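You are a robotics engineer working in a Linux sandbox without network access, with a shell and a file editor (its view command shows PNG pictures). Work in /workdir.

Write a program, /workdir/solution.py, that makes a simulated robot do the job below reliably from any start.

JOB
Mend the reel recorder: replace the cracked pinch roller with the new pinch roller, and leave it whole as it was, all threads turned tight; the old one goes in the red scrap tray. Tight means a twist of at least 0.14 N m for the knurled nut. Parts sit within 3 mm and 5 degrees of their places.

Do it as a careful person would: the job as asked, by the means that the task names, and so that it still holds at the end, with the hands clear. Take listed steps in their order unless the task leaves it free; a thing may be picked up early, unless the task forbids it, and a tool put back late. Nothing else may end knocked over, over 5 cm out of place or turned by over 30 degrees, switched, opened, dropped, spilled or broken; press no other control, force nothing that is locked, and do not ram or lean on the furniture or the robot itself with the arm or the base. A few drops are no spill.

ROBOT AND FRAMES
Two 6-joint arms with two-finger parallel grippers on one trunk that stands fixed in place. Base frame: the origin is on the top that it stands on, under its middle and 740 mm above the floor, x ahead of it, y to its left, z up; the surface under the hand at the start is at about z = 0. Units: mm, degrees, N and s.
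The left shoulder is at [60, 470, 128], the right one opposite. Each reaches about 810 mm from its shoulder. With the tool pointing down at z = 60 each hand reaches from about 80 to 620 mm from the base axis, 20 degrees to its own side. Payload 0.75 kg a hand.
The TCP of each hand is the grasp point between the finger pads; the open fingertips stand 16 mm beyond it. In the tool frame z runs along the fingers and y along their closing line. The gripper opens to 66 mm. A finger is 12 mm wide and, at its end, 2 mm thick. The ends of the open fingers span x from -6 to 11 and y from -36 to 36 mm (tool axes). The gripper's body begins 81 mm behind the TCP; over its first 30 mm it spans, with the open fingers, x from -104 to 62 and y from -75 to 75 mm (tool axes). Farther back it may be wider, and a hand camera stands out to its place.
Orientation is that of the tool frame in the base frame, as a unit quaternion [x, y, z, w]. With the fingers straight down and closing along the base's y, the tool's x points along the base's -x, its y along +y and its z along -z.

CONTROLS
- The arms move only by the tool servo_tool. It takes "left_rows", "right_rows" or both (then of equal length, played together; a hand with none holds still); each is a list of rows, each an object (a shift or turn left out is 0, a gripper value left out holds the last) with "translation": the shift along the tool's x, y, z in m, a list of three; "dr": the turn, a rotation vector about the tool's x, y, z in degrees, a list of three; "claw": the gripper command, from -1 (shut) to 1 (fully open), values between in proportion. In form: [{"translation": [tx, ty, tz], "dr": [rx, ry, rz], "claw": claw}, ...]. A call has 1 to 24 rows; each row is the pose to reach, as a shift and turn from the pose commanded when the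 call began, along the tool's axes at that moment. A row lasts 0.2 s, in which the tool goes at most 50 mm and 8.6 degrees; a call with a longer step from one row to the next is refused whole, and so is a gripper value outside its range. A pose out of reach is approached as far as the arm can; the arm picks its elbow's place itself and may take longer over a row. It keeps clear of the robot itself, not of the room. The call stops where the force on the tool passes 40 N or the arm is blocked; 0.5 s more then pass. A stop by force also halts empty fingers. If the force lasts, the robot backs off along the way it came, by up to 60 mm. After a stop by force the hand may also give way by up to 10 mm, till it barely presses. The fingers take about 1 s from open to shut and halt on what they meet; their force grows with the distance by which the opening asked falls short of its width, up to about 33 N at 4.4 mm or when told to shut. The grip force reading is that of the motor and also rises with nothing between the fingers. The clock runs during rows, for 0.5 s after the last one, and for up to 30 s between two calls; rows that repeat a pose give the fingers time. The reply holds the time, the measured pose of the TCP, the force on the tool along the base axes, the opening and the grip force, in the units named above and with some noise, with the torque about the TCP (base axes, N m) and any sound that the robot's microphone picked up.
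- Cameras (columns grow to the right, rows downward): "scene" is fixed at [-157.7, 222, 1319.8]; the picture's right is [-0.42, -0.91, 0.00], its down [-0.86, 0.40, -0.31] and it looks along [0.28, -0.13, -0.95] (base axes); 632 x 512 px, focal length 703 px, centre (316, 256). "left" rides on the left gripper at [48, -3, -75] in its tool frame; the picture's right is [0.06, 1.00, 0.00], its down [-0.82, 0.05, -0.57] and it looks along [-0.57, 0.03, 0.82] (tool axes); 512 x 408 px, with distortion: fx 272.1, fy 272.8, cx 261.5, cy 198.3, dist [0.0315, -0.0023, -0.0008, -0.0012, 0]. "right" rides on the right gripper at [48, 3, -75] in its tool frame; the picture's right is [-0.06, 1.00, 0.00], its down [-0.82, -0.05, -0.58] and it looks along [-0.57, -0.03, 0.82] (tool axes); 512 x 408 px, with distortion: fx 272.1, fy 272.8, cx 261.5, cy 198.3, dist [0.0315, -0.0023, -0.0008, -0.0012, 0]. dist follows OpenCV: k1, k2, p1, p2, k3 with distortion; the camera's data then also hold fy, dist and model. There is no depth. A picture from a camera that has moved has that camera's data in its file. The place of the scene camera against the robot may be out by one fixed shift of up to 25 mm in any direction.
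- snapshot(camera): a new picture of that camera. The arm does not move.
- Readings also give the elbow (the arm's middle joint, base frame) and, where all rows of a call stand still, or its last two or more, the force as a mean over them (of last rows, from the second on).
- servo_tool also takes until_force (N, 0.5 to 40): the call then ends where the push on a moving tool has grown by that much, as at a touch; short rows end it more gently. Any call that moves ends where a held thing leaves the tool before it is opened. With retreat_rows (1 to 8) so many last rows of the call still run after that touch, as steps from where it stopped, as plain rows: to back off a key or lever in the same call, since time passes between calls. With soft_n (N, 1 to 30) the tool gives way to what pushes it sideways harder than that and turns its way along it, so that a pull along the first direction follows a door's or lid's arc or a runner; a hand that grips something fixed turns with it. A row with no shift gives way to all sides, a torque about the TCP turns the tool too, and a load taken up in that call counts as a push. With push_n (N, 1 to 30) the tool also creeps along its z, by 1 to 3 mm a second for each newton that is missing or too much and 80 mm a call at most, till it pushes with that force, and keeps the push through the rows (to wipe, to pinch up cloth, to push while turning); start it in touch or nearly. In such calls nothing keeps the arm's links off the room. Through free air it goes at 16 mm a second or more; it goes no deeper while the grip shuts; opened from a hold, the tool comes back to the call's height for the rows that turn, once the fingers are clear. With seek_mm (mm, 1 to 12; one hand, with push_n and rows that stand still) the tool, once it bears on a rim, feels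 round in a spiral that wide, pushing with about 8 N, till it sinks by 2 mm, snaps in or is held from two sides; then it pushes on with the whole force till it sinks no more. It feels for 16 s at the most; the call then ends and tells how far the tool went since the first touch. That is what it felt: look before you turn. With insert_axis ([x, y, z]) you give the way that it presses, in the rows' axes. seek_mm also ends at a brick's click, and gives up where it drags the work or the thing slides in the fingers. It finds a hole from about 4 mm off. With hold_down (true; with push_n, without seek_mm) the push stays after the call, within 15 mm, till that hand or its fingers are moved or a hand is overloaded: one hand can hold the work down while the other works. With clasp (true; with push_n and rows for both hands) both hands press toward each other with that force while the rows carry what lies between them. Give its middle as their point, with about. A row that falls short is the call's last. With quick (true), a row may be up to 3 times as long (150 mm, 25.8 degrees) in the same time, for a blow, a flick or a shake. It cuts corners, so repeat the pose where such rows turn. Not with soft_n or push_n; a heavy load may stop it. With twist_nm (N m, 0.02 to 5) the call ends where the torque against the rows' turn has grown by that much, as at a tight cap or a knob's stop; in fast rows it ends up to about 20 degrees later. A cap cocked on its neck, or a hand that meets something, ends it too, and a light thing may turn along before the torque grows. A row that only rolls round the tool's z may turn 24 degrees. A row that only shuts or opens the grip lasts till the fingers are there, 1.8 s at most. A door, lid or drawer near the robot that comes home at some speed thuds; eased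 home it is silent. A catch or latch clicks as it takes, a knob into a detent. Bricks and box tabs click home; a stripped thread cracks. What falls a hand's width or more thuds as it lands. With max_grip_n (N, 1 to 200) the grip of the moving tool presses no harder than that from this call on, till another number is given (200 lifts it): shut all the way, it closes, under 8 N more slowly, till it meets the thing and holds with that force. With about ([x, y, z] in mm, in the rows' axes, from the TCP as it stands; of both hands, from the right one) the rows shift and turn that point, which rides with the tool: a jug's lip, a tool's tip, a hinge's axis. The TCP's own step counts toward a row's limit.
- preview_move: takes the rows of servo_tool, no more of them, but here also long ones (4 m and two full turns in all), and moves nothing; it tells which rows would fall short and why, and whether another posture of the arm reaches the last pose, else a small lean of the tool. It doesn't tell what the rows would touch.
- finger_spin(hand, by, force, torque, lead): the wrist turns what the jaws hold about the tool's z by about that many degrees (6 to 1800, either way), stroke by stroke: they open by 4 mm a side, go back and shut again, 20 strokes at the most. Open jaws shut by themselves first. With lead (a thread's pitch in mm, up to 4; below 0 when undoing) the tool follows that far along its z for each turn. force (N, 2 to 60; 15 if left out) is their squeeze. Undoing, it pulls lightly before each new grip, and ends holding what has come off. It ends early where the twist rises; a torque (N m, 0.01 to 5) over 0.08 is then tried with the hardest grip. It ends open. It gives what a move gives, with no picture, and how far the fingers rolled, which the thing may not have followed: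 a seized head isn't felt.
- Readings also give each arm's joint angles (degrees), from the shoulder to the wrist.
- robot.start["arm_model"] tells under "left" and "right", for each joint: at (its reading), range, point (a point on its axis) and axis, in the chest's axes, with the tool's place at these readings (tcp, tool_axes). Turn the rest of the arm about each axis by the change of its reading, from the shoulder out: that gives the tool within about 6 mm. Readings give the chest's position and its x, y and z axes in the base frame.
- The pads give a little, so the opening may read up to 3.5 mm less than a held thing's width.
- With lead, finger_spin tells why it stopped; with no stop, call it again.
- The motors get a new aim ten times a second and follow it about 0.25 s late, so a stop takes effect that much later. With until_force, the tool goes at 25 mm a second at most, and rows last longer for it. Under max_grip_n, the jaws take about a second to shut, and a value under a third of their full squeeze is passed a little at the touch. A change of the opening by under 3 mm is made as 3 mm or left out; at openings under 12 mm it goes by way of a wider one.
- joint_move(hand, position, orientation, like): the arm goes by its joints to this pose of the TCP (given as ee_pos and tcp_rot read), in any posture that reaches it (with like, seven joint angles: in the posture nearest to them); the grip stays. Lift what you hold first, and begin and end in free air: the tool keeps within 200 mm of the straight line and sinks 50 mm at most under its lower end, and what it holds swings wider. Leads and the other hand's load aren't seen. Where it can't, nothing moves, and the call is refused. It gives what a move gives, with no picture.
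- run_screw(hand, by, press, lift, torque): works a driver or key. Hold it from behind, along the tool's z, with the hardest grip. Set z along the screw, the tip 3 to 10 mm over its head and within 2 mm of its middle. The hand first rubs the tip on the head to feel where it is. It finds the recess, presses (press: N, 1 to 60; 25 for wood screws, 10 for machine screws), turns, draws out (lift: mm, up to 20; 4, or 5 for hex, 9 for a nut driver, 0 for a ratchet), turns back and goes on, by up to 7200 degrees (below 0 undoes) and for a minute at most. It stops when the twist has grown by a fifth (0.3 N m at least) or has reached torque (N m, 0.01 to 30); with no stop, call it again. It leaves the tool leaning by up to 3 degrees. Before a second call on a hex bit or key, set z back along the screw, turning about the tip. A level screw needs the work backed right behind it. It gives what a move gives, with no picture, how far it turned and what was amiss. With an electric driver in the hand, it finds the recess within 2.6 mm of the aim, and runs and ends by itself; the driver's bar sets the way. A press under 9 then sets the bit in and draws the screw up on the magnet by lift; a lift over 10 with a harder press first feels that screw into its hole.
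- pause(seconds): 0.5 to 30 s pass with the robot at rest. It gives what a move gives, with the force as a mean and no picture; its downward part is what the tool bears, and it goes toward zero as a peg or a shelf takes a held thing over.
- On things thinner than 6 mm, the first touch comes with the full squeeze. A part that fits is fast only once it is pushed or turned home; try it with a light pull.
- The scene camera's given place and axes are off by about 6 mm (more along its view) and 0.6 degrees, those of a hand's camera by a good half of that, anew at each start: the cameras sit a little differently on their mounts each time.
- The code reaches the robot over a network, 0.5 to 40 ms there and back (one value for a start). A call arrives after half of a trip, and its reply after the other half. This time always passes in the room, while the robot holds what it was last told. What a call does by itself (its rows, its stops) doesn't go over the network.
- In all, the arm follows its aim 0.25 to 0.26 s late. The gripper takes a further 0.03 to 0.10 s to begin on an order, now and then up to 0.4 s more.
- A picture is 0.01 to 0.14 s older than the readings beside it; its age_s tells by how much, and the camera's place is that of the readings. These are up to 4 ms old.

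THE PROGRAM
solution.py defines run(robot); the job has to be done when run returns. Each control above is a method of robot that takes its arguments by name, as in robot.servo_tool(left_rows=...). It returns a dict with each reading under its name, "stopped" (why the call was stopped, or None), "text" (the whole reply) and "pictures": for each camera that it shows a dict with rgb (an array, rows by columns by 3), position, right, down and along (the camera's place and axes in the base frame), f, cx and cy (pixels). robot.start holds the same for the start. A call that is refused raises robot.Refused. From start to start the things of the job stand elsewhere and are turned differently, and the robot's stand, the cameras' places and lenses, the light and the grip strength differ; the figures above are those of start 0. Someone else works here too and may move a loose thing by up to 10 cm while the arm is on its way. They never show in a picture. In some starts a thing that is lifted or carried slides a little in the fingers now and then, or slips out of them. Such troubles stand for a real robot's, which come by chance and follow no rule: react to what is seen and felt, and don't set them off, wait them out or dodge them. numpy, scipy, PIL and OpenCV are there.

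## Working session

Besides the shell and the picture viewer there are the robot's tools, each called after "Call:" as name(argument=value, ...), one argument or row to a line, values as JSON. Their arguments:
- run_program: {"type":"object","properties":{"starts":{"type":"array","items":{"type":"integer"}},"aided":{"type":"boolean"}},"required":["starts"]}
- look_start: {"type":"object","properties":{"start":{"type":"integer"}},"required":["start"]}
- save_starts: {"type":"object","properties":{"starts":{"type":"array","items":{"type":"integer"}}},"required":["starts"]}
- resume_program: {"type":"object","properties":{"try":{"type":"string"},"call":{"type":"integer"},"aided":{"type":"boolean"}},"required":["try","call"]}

Start 0 reads:
time_s: 0.0
left_ee_pos: [331.5, 125.3, 263.6]
left_tcp_rot: [0.001, 1.0, 0.005, -0.004]
left_wrist_force: [-0.5, 0.5, -0.7]
left_wrist_torque: [-0.02, -0.03, -0.03]
left_opening: 65.9
left_grip_force: 0.1
left_joint angles: [51.8, 18.1, 0.0, 58.7, 0.1, 104.0, 51.6]
left_elbow: [153.0, 352.8, 395.1]
right_ee_pos: [273.3, -97.1, 305.3]
right_tcp_rot: [-0.001, 1.0, -0.004, -0.002]
right_wrist_force: [0.0, 0.0, 0.7]
right_wrist_torque: [0.02, 0.02, 0.02]
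right_opening: 65.9
right_grip_force: 0.1
right_joint angles: [60.3, 18.8, 0.0, 49.3, 0.0, 112.5, 60.1]
right_elbow: [135.9, -337.0, 393.0]
chest position: [-0.1, -0.1, 128.0]
chest axes: [[1.0, 0.0, 0.0], [0.0, 1.0, 0.0], [0.0, 0.0, 1.0]]
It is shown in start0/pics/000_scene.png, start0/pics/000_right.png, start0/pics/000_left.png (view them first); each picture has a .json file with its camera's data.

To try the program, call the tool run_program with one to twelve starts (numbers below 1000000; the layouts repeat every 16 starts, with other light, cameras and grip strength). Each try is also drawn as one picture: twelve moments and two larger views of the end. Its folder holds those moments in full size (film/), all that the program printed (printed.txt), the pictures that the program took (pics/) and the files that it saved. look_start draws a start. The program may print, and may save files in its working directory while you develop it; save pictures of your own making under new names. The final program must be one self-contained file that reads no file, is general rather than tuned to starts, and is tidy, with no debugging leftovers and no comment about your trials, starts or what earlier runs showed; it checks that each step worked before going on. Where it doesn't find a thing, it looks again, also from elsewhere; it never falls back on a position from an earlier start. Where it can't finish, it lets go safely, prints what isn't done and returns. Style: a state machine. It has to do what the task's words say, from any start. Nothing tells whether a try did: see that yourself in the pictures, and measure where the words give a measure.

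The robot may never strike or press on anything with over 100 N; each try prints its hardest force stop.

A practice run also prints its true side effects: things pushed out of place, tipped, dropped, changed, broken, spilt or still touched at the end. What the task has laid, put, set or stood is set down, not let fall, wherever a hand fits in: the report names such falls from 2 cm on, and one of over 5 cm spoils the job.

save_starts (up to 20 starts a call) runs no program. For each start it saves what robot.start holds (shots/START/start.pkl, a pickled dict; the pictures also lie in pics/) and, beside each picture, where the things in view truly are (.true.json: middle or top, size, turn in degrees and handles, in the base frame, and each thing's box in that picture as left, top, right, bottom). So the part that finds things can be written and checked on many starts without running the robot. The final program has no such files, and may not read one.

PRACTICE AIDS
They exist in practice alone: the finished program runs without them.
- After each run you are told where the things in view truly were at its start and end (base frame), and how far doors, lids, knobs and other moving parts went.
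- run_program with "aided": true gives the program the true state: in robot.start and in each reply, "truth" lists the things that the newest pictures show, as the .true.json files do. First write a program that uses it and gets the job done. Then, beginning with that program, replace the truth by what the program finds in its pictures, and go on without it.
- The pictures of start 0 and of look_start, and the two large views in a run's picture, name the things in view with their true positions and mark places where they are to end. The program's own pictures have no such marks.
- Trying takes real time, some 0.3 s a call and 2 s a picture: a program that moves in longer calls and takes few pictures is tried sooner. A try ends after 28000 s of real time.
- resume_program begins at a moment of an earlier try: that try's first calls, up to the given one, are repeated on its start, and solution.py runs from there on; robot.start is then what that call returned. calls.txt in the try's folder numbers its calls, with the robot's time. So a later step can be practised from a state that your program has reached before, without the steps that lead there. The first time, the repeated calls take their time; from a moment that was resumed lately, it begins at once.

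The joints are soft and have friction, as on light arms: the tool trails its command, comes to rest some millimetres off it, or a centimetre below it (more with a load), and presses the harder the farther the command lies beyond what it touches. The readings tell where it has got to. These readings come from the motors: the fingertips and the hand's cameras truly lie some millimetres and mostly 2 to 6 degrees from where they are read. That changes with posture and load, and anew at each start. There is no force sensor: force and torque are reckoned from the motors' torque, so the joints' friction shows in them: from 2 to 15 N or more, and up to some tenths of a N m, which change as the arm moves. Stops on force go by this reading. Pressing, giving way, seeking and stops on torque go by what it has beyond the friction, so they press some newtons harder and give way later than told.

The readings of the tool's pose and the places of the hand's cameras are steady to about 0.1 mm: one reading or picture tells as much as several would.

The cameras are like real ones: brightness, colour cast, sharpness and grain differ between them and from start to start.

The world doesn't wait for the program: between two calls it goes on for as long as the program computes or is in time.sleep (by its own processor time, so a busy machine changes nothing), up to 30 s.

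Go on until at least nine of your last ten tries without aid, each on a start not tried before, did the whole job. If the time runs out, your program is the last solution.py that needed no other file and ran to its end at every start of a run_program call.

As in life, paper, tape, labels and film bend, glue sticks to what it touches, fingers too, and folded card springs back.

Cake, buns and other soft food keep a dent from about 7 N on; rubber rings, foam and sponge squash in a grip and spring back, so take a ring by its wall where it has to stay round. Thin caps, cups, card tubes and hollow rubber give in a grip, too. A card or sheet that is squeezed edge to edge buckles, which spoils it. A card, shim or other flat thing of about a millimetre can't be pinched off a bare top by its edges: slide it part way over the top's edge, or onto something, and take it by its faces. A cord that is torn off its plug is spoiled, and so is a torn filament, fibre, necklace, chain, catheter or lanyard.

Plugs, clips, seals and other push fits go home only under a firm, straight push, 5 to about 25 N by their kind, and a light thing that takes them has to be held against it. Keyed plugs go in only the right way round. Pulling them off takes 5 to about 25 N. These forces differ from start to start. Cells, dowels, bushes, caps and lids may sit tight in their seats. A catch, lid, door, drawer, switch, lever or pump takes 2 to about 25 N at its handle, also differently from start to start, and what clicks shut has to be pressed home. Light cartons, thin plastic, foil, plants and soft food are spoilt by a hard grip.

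```bash
cd /workdir && ls -laR . | head -50 && cat start0/pics/*.json; nproc; free -g; python3 -V; pip list 2>/dev/null
```

```text
.:
total 16
drwxr-xr-x  4 agent agent 4096 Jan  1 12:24 .
drwxr-xr-x 22 root  root  4096 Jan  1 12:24 ..
drwxr-xr-x  2 agent agent 4096 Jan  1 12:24 pics
drwxr-xr-x  3 agent agent 4096 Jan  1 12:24 start0

./pics:
total 8
drwxr-xr-x 2 agent agent 4096 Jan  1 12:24 .
drwxr-xr-x 4 agent agent 4096 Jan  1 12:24 ..

./start0:
total 12
drwxr-xr-x 3 agent agent 4096 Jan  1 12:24 .
drwxr-xr-x 4 agent agent 4096 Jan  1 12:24 ..
drwxr-xr-x 2 agent agent 4096 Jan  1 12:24 pics

./start0/pics:
total 1152
drwxr-xr-x 2 agent agent   4096 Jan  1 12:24 .
drwxr-xr-x 3 agent agent   4096 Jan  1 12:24 ..
-rw-r--r-- 1 agent agent    275 Jan  1  1970 000_left.json
-rw-r--r-- 1 agent agent 319253 Jan  1  1970 000_left.png
-rw-r--r-- 1 agent agent    275 Jan  1  1970 000_right.json
-rw-r--r-- 1 agent agent 268474 Jan  1  1970 000_right.png
-rw-r--r-- 1 agent agent    195 Jan  1  1970 000_scene.json
-rw-r--r-- 1 agent agent 568348 Jan  1  1970 000_scene.png
{"position": [284.2, 122.2, 339.0], "right": [-0.0584, 0.9982, 0.0105], "down": [0.8218, 0.0421, 0.5682], "along": [0.5668, 0.0418, -0.8228], "f": 272.1, "cx": 261.5, "cy": 198.3, "fy": 272.8, "dist": [0.0315, -0.0023, -0.0008, -0.0012, 0], "model": "radial", "age_s": 0.033}{"position": [225.5, -93.3, 379.7], "right": [0.0587, 0.9982, -0.009], "down": [0.8187, -0.0431, 0.5727], "along": [0.5713, -0.041, -0.8197], "f": 272.1, "cx": 261.5, "cy": 198.3, "fy": 272.8, "dist": [0.0315, -0.0023, -0.0008, -0.0012, 0], "model": "radial", "age_s": 0.042}{"position": [-157.7, 222.0, 1319.8], "right": [-0.4204, -0.9074, 0.0], "down": [-0.8634, 0.4, -0.3075], "along": [0.2791, -0.1293, -0.9515], "f": 703.4, "cx": 316.0, "cy":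 256.0, "age_s": 0.089}2
               total        used        free      shared  buff/cache   available
Mem:               3           0           3           0           0           3
Swap:              0           0           0
Python 3.13.15
```

View /workdir/start0/pics/000_scene.png

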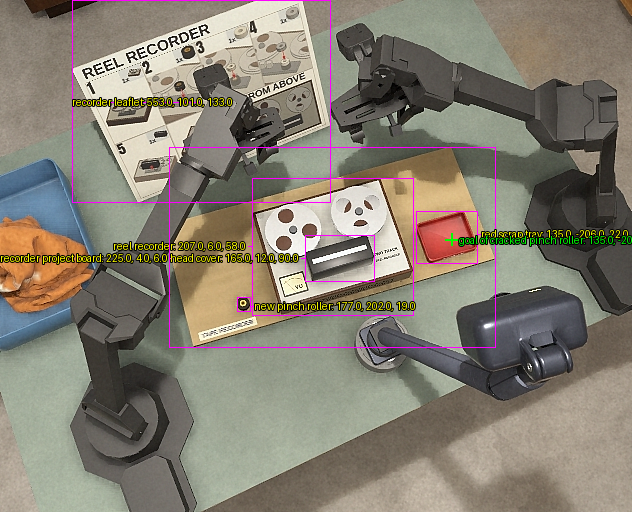

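View /workdir/start0/pics/000_right.png

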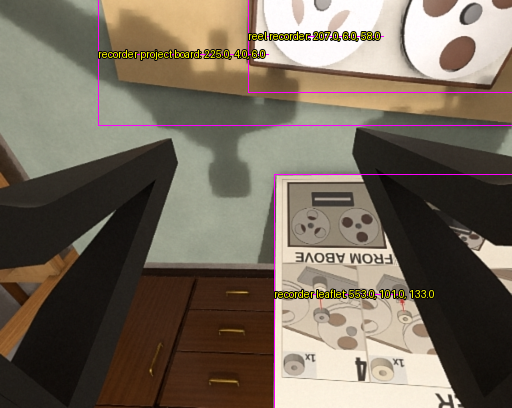

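View /workdir/start0/pics/000_left.png

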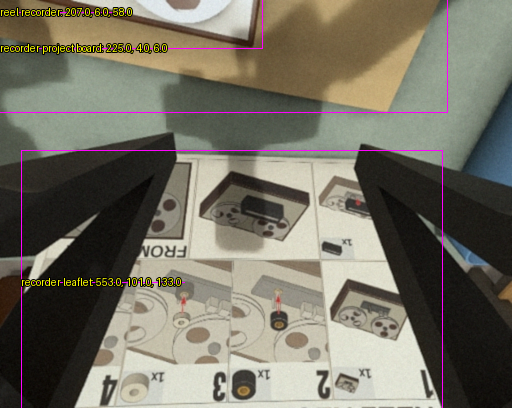

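Call:
save_starts(
  starts=[0,1,2,3,4,5,6,7,8,9,10,11,12,13,14,15],
)

```text
shots/0: start.pkl, pics/000_scene.true.json, pics/000_right.true.json, pics/000_left.true.json
shots/1: start.pkl, pics/000_scene.true.json, pics/000_right.true.json, pics/000_left.true.json
shots/2: start.pkl, pics/000_scene.true.json, pics/000_right.true.json, pics/000_left.true.json
shots/3: start.pkl, pics/000_scene.true.json, pics/000_right.true.json, pics/000_left.true.json
shots/4: start.pkl, pics/000_scene.true.json, pics/000_right.true.json, pics/000_left.true.json
shots/5: start.pkl, pics/000_scene.true.json, pics/000_right.true.json, pics/000_left.true.json
shots/6: start.pkl, pics/000_scene.true.json, pics/000_right.true.json, pics/000_left.true.json
shots/7: start.pkl, pics/000_scene.true.json, pics/000_right.true.json, pics/000_left.true.json
shots/8: start.pkl, pics/000_scene.true.json, pics/000_right.true.json, pics/000_left.true.json
shots/9: start.pkl, pics/000_scene.true.json, pics/000_right.true.json, pics/000_left.true.json
shots/10: start.pkl, pics/000_scene.true.json, pics/000_right.true.json, pics/000_left.true.json
shots/11: start.pkl, pics/000_scene.true.json, pics/000_right.true.json, pics/000_left.true.json
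shots/12: start.pkl, pics/000_scene.true.json, pics/000_right.true.json, pics/000_left.true.json
shots/13: start.pkl, pics/000_scene.true.json, pics/000_right.true.json, pics/000_left.true.json
shots/14: start.pkl, pics/000_scene.true.json, pics/000_right.true.json, pics/000_left.true.json
shots/15: start.pkl, pics/000_scene.true.json, pics/000_right.true.json, pics/000_left.true.json
```

Call:
look_start(
  start=1,
)

```text
time_s: 0.0
left_ee_pos: [396.0, 470.7, 260.1]
left_tcp_rot: [0.0, 1.0, 0.0, -0.006]
left_wrist_force: [0.3, -0.1, -0.2]
left_wrist_torque: [0.0, -0.04, -0.01]
left_opening: 66.1
left_grip_force: 0.1
left_joint angles: [-0.1, -3.8, 0.0, 88.3, 0.0, 96.2, -0.2]
left_elbow: [100.0, 470.0, 431.2]
right_ee_pos: [367.7, -418.6, 265.6]
right_tcp_rot: [0.0, 1.0, -0.003, -0.004]
right_wrist_force: [0.9, 0.7, 0.2]
right_wrist_torque: [-0.01, -0.01, -0.04]
right_opening: 66.1
right_grip_force: 0.0
right_joint angles: [9.6, -8.3, 0.0, 92.2, -0.2, 96.6, 9.5]
right_elbow: [75.1, -467.0, 432.9]
chest position: [-0.1, 0.0, 128.0]
chest axes: [[1.0, -0.0002, 0.0], [0.0002, 1.0, 0.0], [0.0, 0.0, 1.0]]
pictures: runs/002_start1/pics/000_scene.png, runs/002_start1/pics/000_right.png, runs/002_start1/pics/000_left.png
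```

```bash
cd /workdir && ls shots/0 shots/0/pics; cat shots/0/pics/000_scene.true.json; echo; python3 -c "
import pickle
d=pickle.load(open('shots/0/start.pkl','rb'))
for k,v in d.items():
    if k=='pictures':
        for c,p in v.items(): print(c,{a:(b.shape if a=='rgb' else b) for a,b in p.items()})
    else: print(k,repr(v))
"; python3 -c "
import numpy, scipy, cv2, PIL; print(numpy.__version__, scipy.__version__, cv2.__version__, PIL.__version__)"; python3 -c "import matplotlib"; python3 -c "import torch"; python3 -c "import sklearn"; which gcc g++
```

```text
shots/0:
pics
start.pkl

shots/0/pics:
000_left.json
000_left.png
000_left.true.json
000_right.json
000_right.png
000_right.true.json
000_scene.json
000_scene.png
000_scene.true.json
{"time_s": 0.0, "things": [{"name": "reel recorder", "centre": [207.0, 6.0, 58.0], "size": [256.0, 196.0, 92.0], "yaw": -98.0, "tilt": 0, "foot_top_z": [12.0, 104.0], "box": [252, 178, 413, 315]}, {"name": "new pinch roller", "centre": [177.0, 202.0, 19.0], "size": [24.0, 24.0, 13.0], "yaw": -98.0, "tilt": 0, "foot_top_z": [12.0, 25.0], "box": [237, 297, 250, 311]}, {"name": "head cover", "centre": [165.0, 12.0, 90.0], "size": [117.0, 45.0, 47.0], "yaw": -98.0, "tilt": 0, "foot_top_z": [66.0, 113.0], "box": [305, 235, 374, 281]}, {"name": "red scrap tray", "top": [135.0, -206.0, 16.0], "size": [92.0, 72.0], "yaw": -98.0}, {"name": "recorder leaflet", "centre": [553.0, 101.0, 133.0], "size": [420.0, 193.0, 265.0], "yaw": -90.0, "tilt": 0, "foot_top_z": [0.0, 265.0], "box": [72, 0, 330, 202]}, {"name": "recorder project board", "centre": [225.0, 4.0, 6.0], "size": [600.0, 250.0, 12.0], "yaw": -98.0, "tilt": 0, "foot_top_z": [0.0, 12.0], "box": [169, 147, 495, 347]}, {"name": "red scrap tray", "centre": [135.0, -206.0, 22.0], "size":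 [100.0, 80.0, 20.0], "yaw": -98.0, "tilt": 0, "foot_top_z": [12.0, 32.0], "box": [416, 211, 477, 263]}]}
stopped None
text 'time_s: 0.0\nleft_ee_pos: [331.5, 125.3, 263.6]\nleft_tcp_rot: [0.001, 1.0, 0.005, -0.004]\nleft_wrist_force: [-0.5, 0.5, -0.7]\nleft_wrist_torque: [-0.02, -0.03, -0.03]\nleft_opening: 65.9\nleft_grip_force: 0.1\nleft_joint angles: [51.8, 18.1, 0.0, 58.7, 0.1, 104.0, 51.6]\nleft_elbow: [153.0, 352.8, 395.1]\nright_ee_pos: [273.3, -97.1, 305.3]\nright_tcp_rot: [-0.001, 1.0, -0.004, -0.002]\nright_wrist_force: [0.0, 0.0, 0.7]\nright_wrist_torque: [0.02, 0.02, 0.02]\nright_opening: 65.9\nright_grip_force: 0.1\nright_joint angles: [60.3, 18.8, 0.0, 49.3, 0.0, 112.5, 60.1]\nright_elbow: [135.9, -337.0, 393.0]\nchest position: [-0.1, -0.1, 128.0]\nchest axes: [[1.0, 0.0, 0.0], [0.0, 1.0, 0.0], [0.0, 0.0, 1.0]]'
time_s 0.0
left_ee_pos [331.5, 125.3, 263.6]
left_tcp_rot [0.001, 1.0, 0.005, -0.004]
left_wrist_force [-0.5, 0.5, -0.7]
left_wrist_torque [-0.02, -0.03, -0.03]
left_opening 65.9
left_grip_force 0.1
left_joint angles [51.8, 18.1, 0.0, 58.7, 0.1, 104.0, 51.6]
left_elbow [153.0, 352.8, 395.1]
right_ee_pos [273.3, -97.1, 305.3]
right_tcp_rot [-0.001, 1.0, -0.004, -0.002]
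right_wrist_force [0.0, 0.0, 0.7]
right_wrist_torque [0.02, 0.02, 0.02]
right_opening 65.9
right_grip_force 0.1
right_joint angles [60.3, 18.8, 0.0, 49.3, 0.0, 112.5, 60.1]
right_elbow [135.9, -337.0, 393.0]
chest position [-0.1, -0.1, 128.0]
chest axes [[1.0, 0.0, 0.0], [0.0, 1.0, 0.0], [0.0, 0.0, 1.0]]
scene {'position': array([-157.7,  222. , 1319.8]), 'right': array([-0.4204, -0.9074,  0.    ]), 'down': array([-0.8634,  0.4   , -0.3075]), 'along': array([ 0.2791, -0.1293, -0.9515]), 'f': 703.4, 'cx': 316.0, 'cy': 256.0, 'age_s': 0.089, 'rgb': (512, 632, 3)}
right {'position': array([225.5, -93.3, 379.7]), 'right': array([ 0.0587,  0.9982, -0.009 ]), 'down': array([ 0.8187, -0.0431,  0.5727]), 'along': array([ 0.5713, -0.041 , -0.8197]), 'f': 272.1, 'cx': 261.5, 'cy': 198.3, 'fy': 272.8, 'dist': array([ 0.0315, -0.0023, -0.0008, -0.0012,  0.    ]), 'model': 'radial', 'age_s': 0.042, 'rgb': (408, 512, 3)}
left {'position': array([284.2, 122.2, 339. ]), 'right': array([-0.0584,  0.9982,  0.0105]), 'down': array([0.8218, 0.0421, 0.5682]), 'along': array([ 0.5668,  0.0418, -0.8228]), 'f': 272.1, 'cx': 261.5, 'cy': 198.3, 'fy': 272.8, 'dist': array([ 0.0315, -0.0023, -0.0008, -0.0012,  0.    ]), 'model': 'radial', 'age_s': 0.033, 'rgb': (408, 512, 3)}
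arm_model {'left': {'at': [51.76, 18.05, 0.0, 58.75, 0.07, 104.0, 51.64], 'range': [[-175.0, 175.0], [-104.0, 70.0], [0.0, 0.0], [2.0, 178.0], [-175.0, 175.0], [-105.0, 126.0], [-175.0, 175.0]], 'point': [[60.0, 470.0, -48.0], [60.0, 470.0, 0.0], [60.0, 470.0, 0.0], [152.6, 352.5, 266.8], [273.1, 199.6, 312.5], [333.4, 123.1, 335.3], [332.4, 124.2, 230.6]], 'axis': [[0.0, 0.0, -1.0], [0.7854, 0.619, 0.0], [0.0, 0.0, 0.0], [0.7854, 0.619, 0.0], [-0.6027, 0.7646, -0.2283], [0.7856, 0.6188, -0.0011], [0.0095, -0.0102, 0.9999]], 'slides': [False, False, False, False, False, False, False], 'tcp': [331.6, 125.2, 135.6], 'tool_axes': [[-1.0, 0.0014, 0.0087], [0.0015, 0.9999, 0.0102], [-0.0087, 0.0102, -0.9999]]}, 'right': {'at': [60.25, 18.8, 0.0, 49.26, -0.05, 112.48, 60.14], 'range': [[-175.0, 175.0], [-104.0, 70.0], [0.0, 0.0], [2.0, 178.0], [-175.0, 175.0], [-105.0, 126.0], [-175.0, 175.0]], 'point': [[60.0, -470.0, -48.0], [60.0, -470.0, 0.0], [60.0, -470.0, 0.0], [135.9, -337.1, 264.8], [228.0, -176.0, 339.6], [274.0, -95.5, 376.9], [273.6, -96.4, 272.2]], 'axis': [[0.0, 0.0, 1.0], [-0.8682, 0.4961, 0.0], [0.0, 0.0, 0.0], [-0.8682, 0.4961, 0.0], [0.4602, 0.8054, 0.3736], [-0.8681, 0.4964, -0.0007], [-0.004, -0.0085, -1.0]], 'slides': [False, False, False, False, False, False, False], 'tcp': [273.3, -97.2, 177.2], 'tool_axes': [[-1.0, -0.0009, 0.0032], [-0.001, 1.0, -0.0085], [-0.0032, -0.0085, -1.0]]}}
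2.3.5 1.16.1 4.12.0 12.3.0Traceback (most recent call last):
  File "<string>", line 1, in <module>
    import matplotlib
ModuleNotFoundError: No module named 'matplotlib'
Traceback (most recent call last):
  File "<string>", line 1, in <module>
    import torch
ModuleNotFoundError: No module named 'torch'
Traceback (most recent call last):
  File "<string>", line 1, in <module>
    import sklearn
ModuleNotFoundError: No module named 'sklearn'
which: no gcc in (/usr/local/sbin:/usr/local/bin:/usr/sbin:/usr/bin:/sbin:/bin)
which: no g++ in (/usr/local/sbin:/usr/local/bin:/usr/sbin:/usr/bin:/sbin:/bin)
```

```bash
cd /workdir && mkdir -p v && python3 -c "
from PIL import Image
for g in range(4):
    M=Image.new('RGB',(632*2,512*2))
    for i in range(4):
        M.paste(Image.open(f'shots/{g*4+i}/pics/000_scene.png'),((i%2)*632,(i//2)*512))
    M.save(f'v/m{g}.png')
"
```

```text
(no output)
```

View /workdir/v/m0.png

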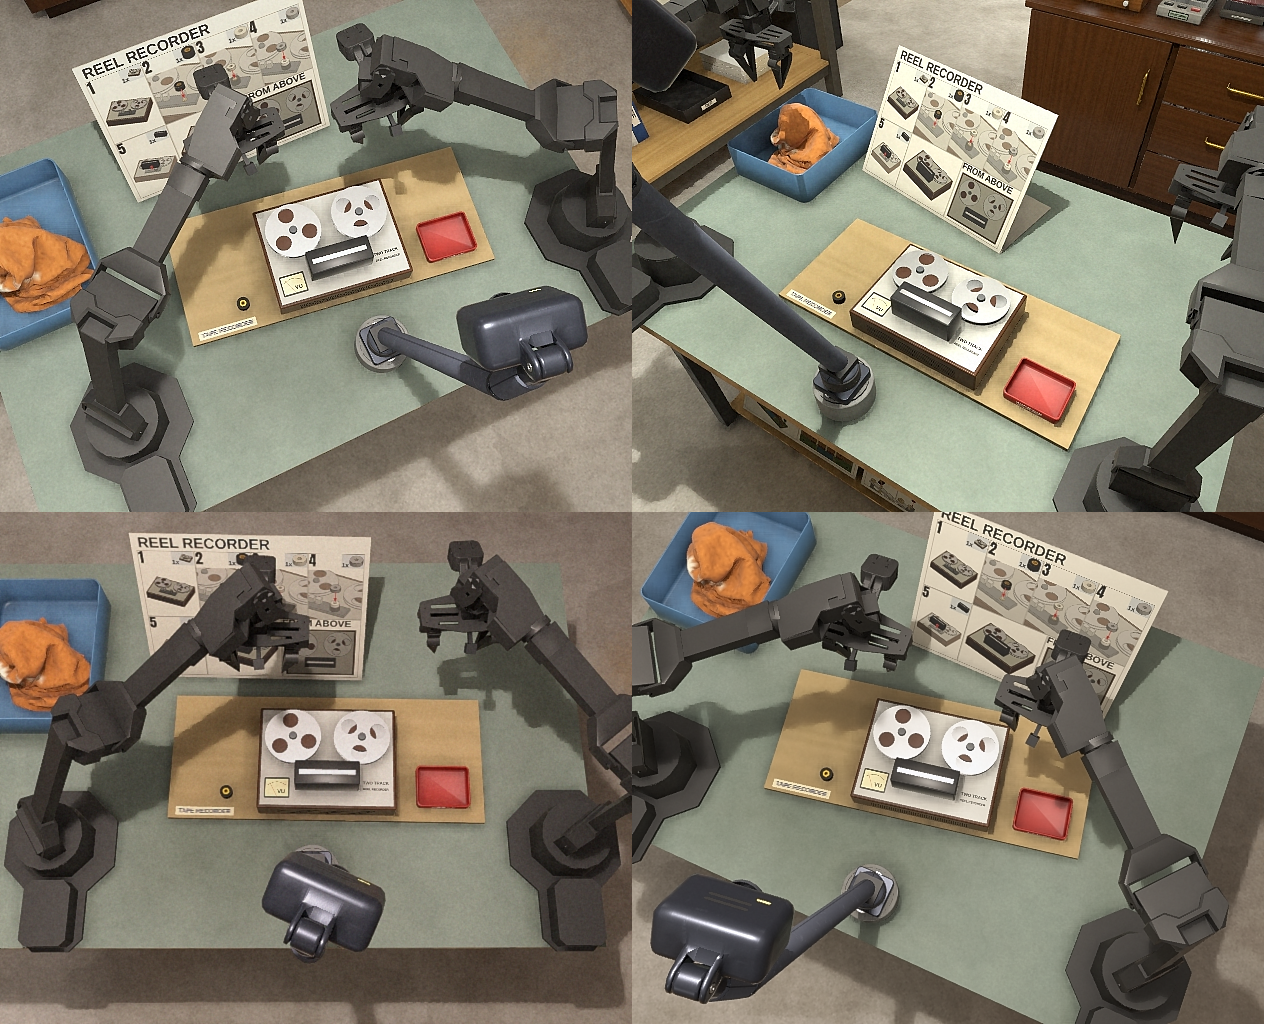

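```bash
cd /workdir && python3 -c "
import json,pickle
for s in range(16):
    t=json.load(open(f'shots/{s}/pics/000_scene.true.json'))
    d=pickle.load(open(f'shots/{s}/start.pkl','rb'))
    print(s, d['scene']['position'], d['scene']['f'], d['left_ee_pos'], d['right_ee_pos'],d['chest position'])
    for x in t['things']:
        if 'centre' in x: print('    ',x['name'],x['centre'],x['size'],x['yaw'],x['foot_top_z'])
" > v/layouts.txt; head -30 v/layouts.txt; grep -v '^   ' v/layouts.txt; grep -E 'reel rec' v/layouts.txt;  grep -E 'new pinch' v/layouts.txt; grep -E 'scrap' v/layouts.txt; grep leaf v/layouts.txt
python3 -c "
from PIL import Image
im=Image.open('shots/1/pics/000_scene.png').crop((220,35,440,265)).resize((1100,1150),Image.LANCZOS); im.save('v/a.png')"
```

```text
Traceback (most recent call last):
  File "<string>", line 6, in <module>
    print(s, d['scene']['position'], d['scene']['f'], d['left_ee_pos'], d['right_ee_pos'],d['chest position'])
             ~^^^^^^^^^
KeyError: 'scene'
```

View /workdir/v/m1.png

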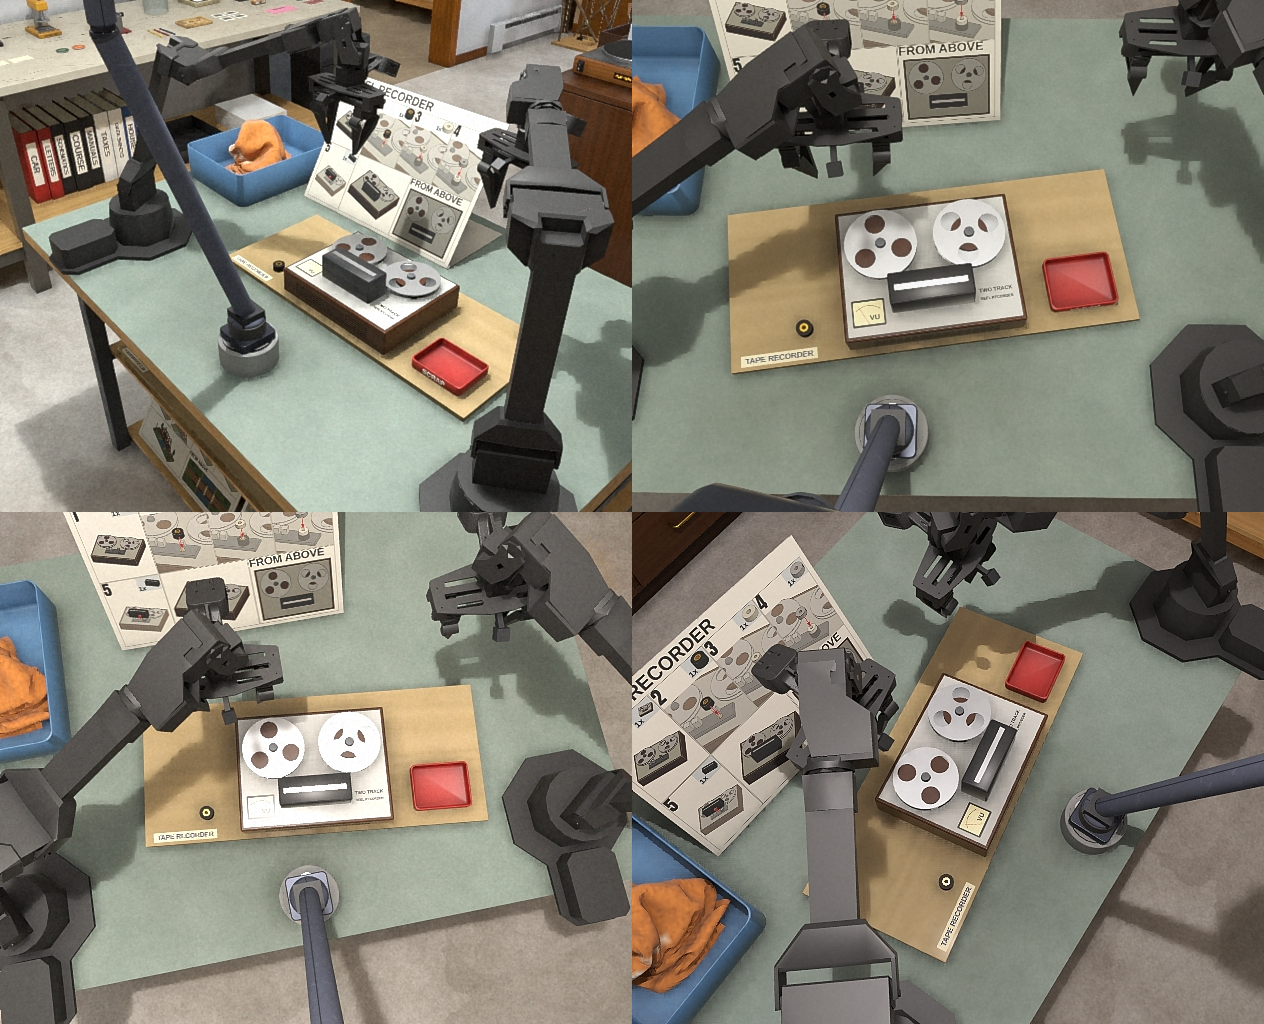

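View /workdir/v/m2.png

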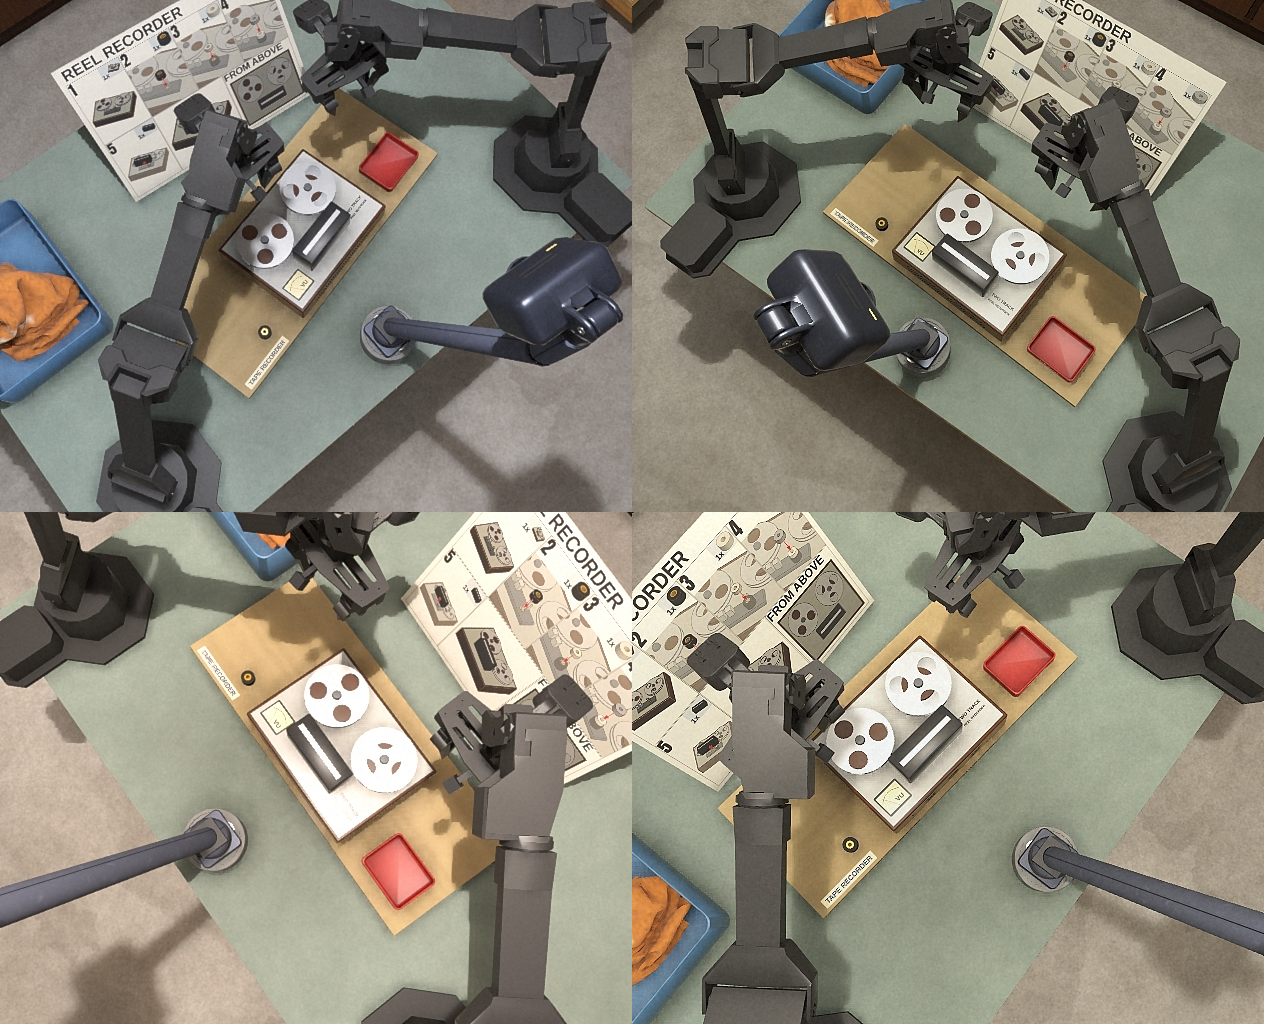

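View /workdir/v/m3.png

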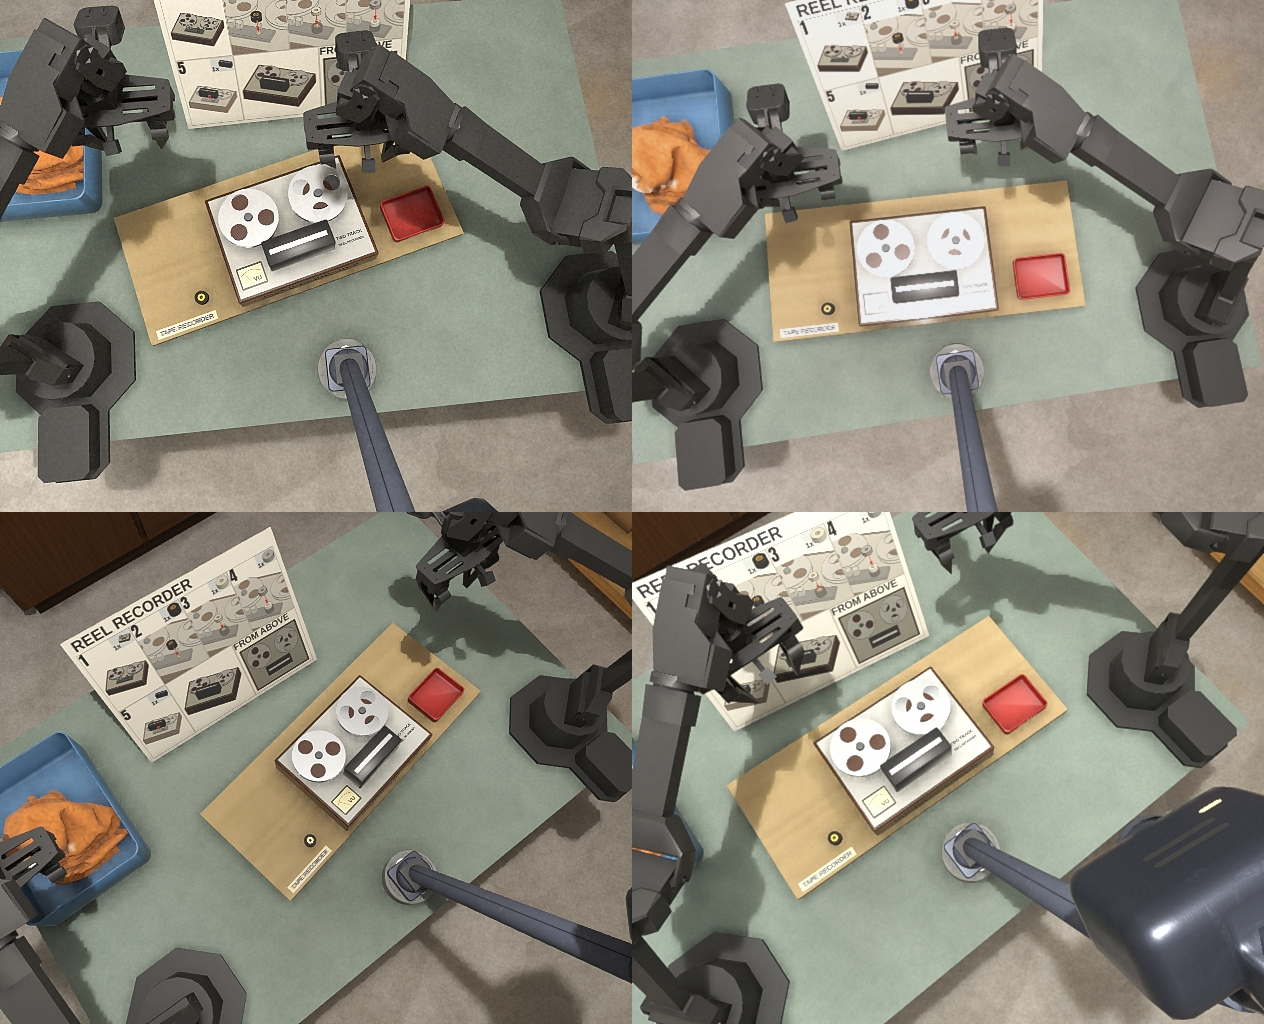

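```bash
cd /workdir && python3 -c "
import json,pickle
for s in range(16):
    t=json.load(open(f'shots/{s}/pics/000_scene.true.json'))
    d=pickle.load(open(f'shots/{s}/start.pkl','rb'))
    print(s, d['pictures']['scene']['position'], d['pictures']['scene']['f'], d['left_ee_pos'], d['right_ee_pos'],d['chest position'])
    for x in t['things']:
        if 'centre' in x: print('    ',x['name'],x['centre'],x['size'],x['yaw'],x['foot_top_z'])
" > v/layouts.txt;  grep -v '^   ' v/layouts.txt; grep -E 'reel rec' v/layouts.txt;  grep -E 'new pinch' v/layouts.txt | cut -c1-70; grep -E 'scrap' v/layouts.txt| cut -c1-70; grep leaf v/layouts.txt | cut -c1-80
python3 -c "
from PIL import Image
im=Image.open('shots/1/pics/000_scene.png').crop((220,35,440,265)).resize((880,920),Image.LANCZOS); im.save('v/a.png')"
```

```text
0 [-157.7  222.  1319.8] 703.4 [331.5, 125.3, 263.6] [273.3, -97.1, 305.3] [-0.1, -0.1, 128.0]
1 [-315.7 -373.5  846.6] 549.9 [396.0, 470.7, 260.1] [367.7, -418.6, 265.6] [-0.1, 0.0, 128.0]
     reel recorder [207.0, 6.0, 58.0] [256.0, 196.0, 92.0] -98.0 [12.0, 104.0]
     reel recorder [204.0, -60.0, 58.0] [256.0, 196.0, 92.0] -90.0 [12.0, 104.0]
     new pinch roller [177.0, 202.0, 19.0] [24.0, 24.0, 13.0] -98.0 [1
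     new pinch roller [148.0, 130.0, 19.0] [24.0, 24.0, 13.0] -90.0 [1
     red scrap tray [135.0, -206.0, 22.0] [100.0, 80.0, 20.0] -98.0 [1
     recorder leaflet [553.0, 101.0, 133.0] [420.0, 193.0, 265.0] -90.0 [0.0, 26Traceback (most recent call last):
  File "<string>", line 8, in <module>
    if 'centre' in x: print('    ',x['name'],x['centre'],x['size'],x['yaw'],x['foot_top_z'])
                                                         ~^^^^^^^^
KeyError: 'size'
```

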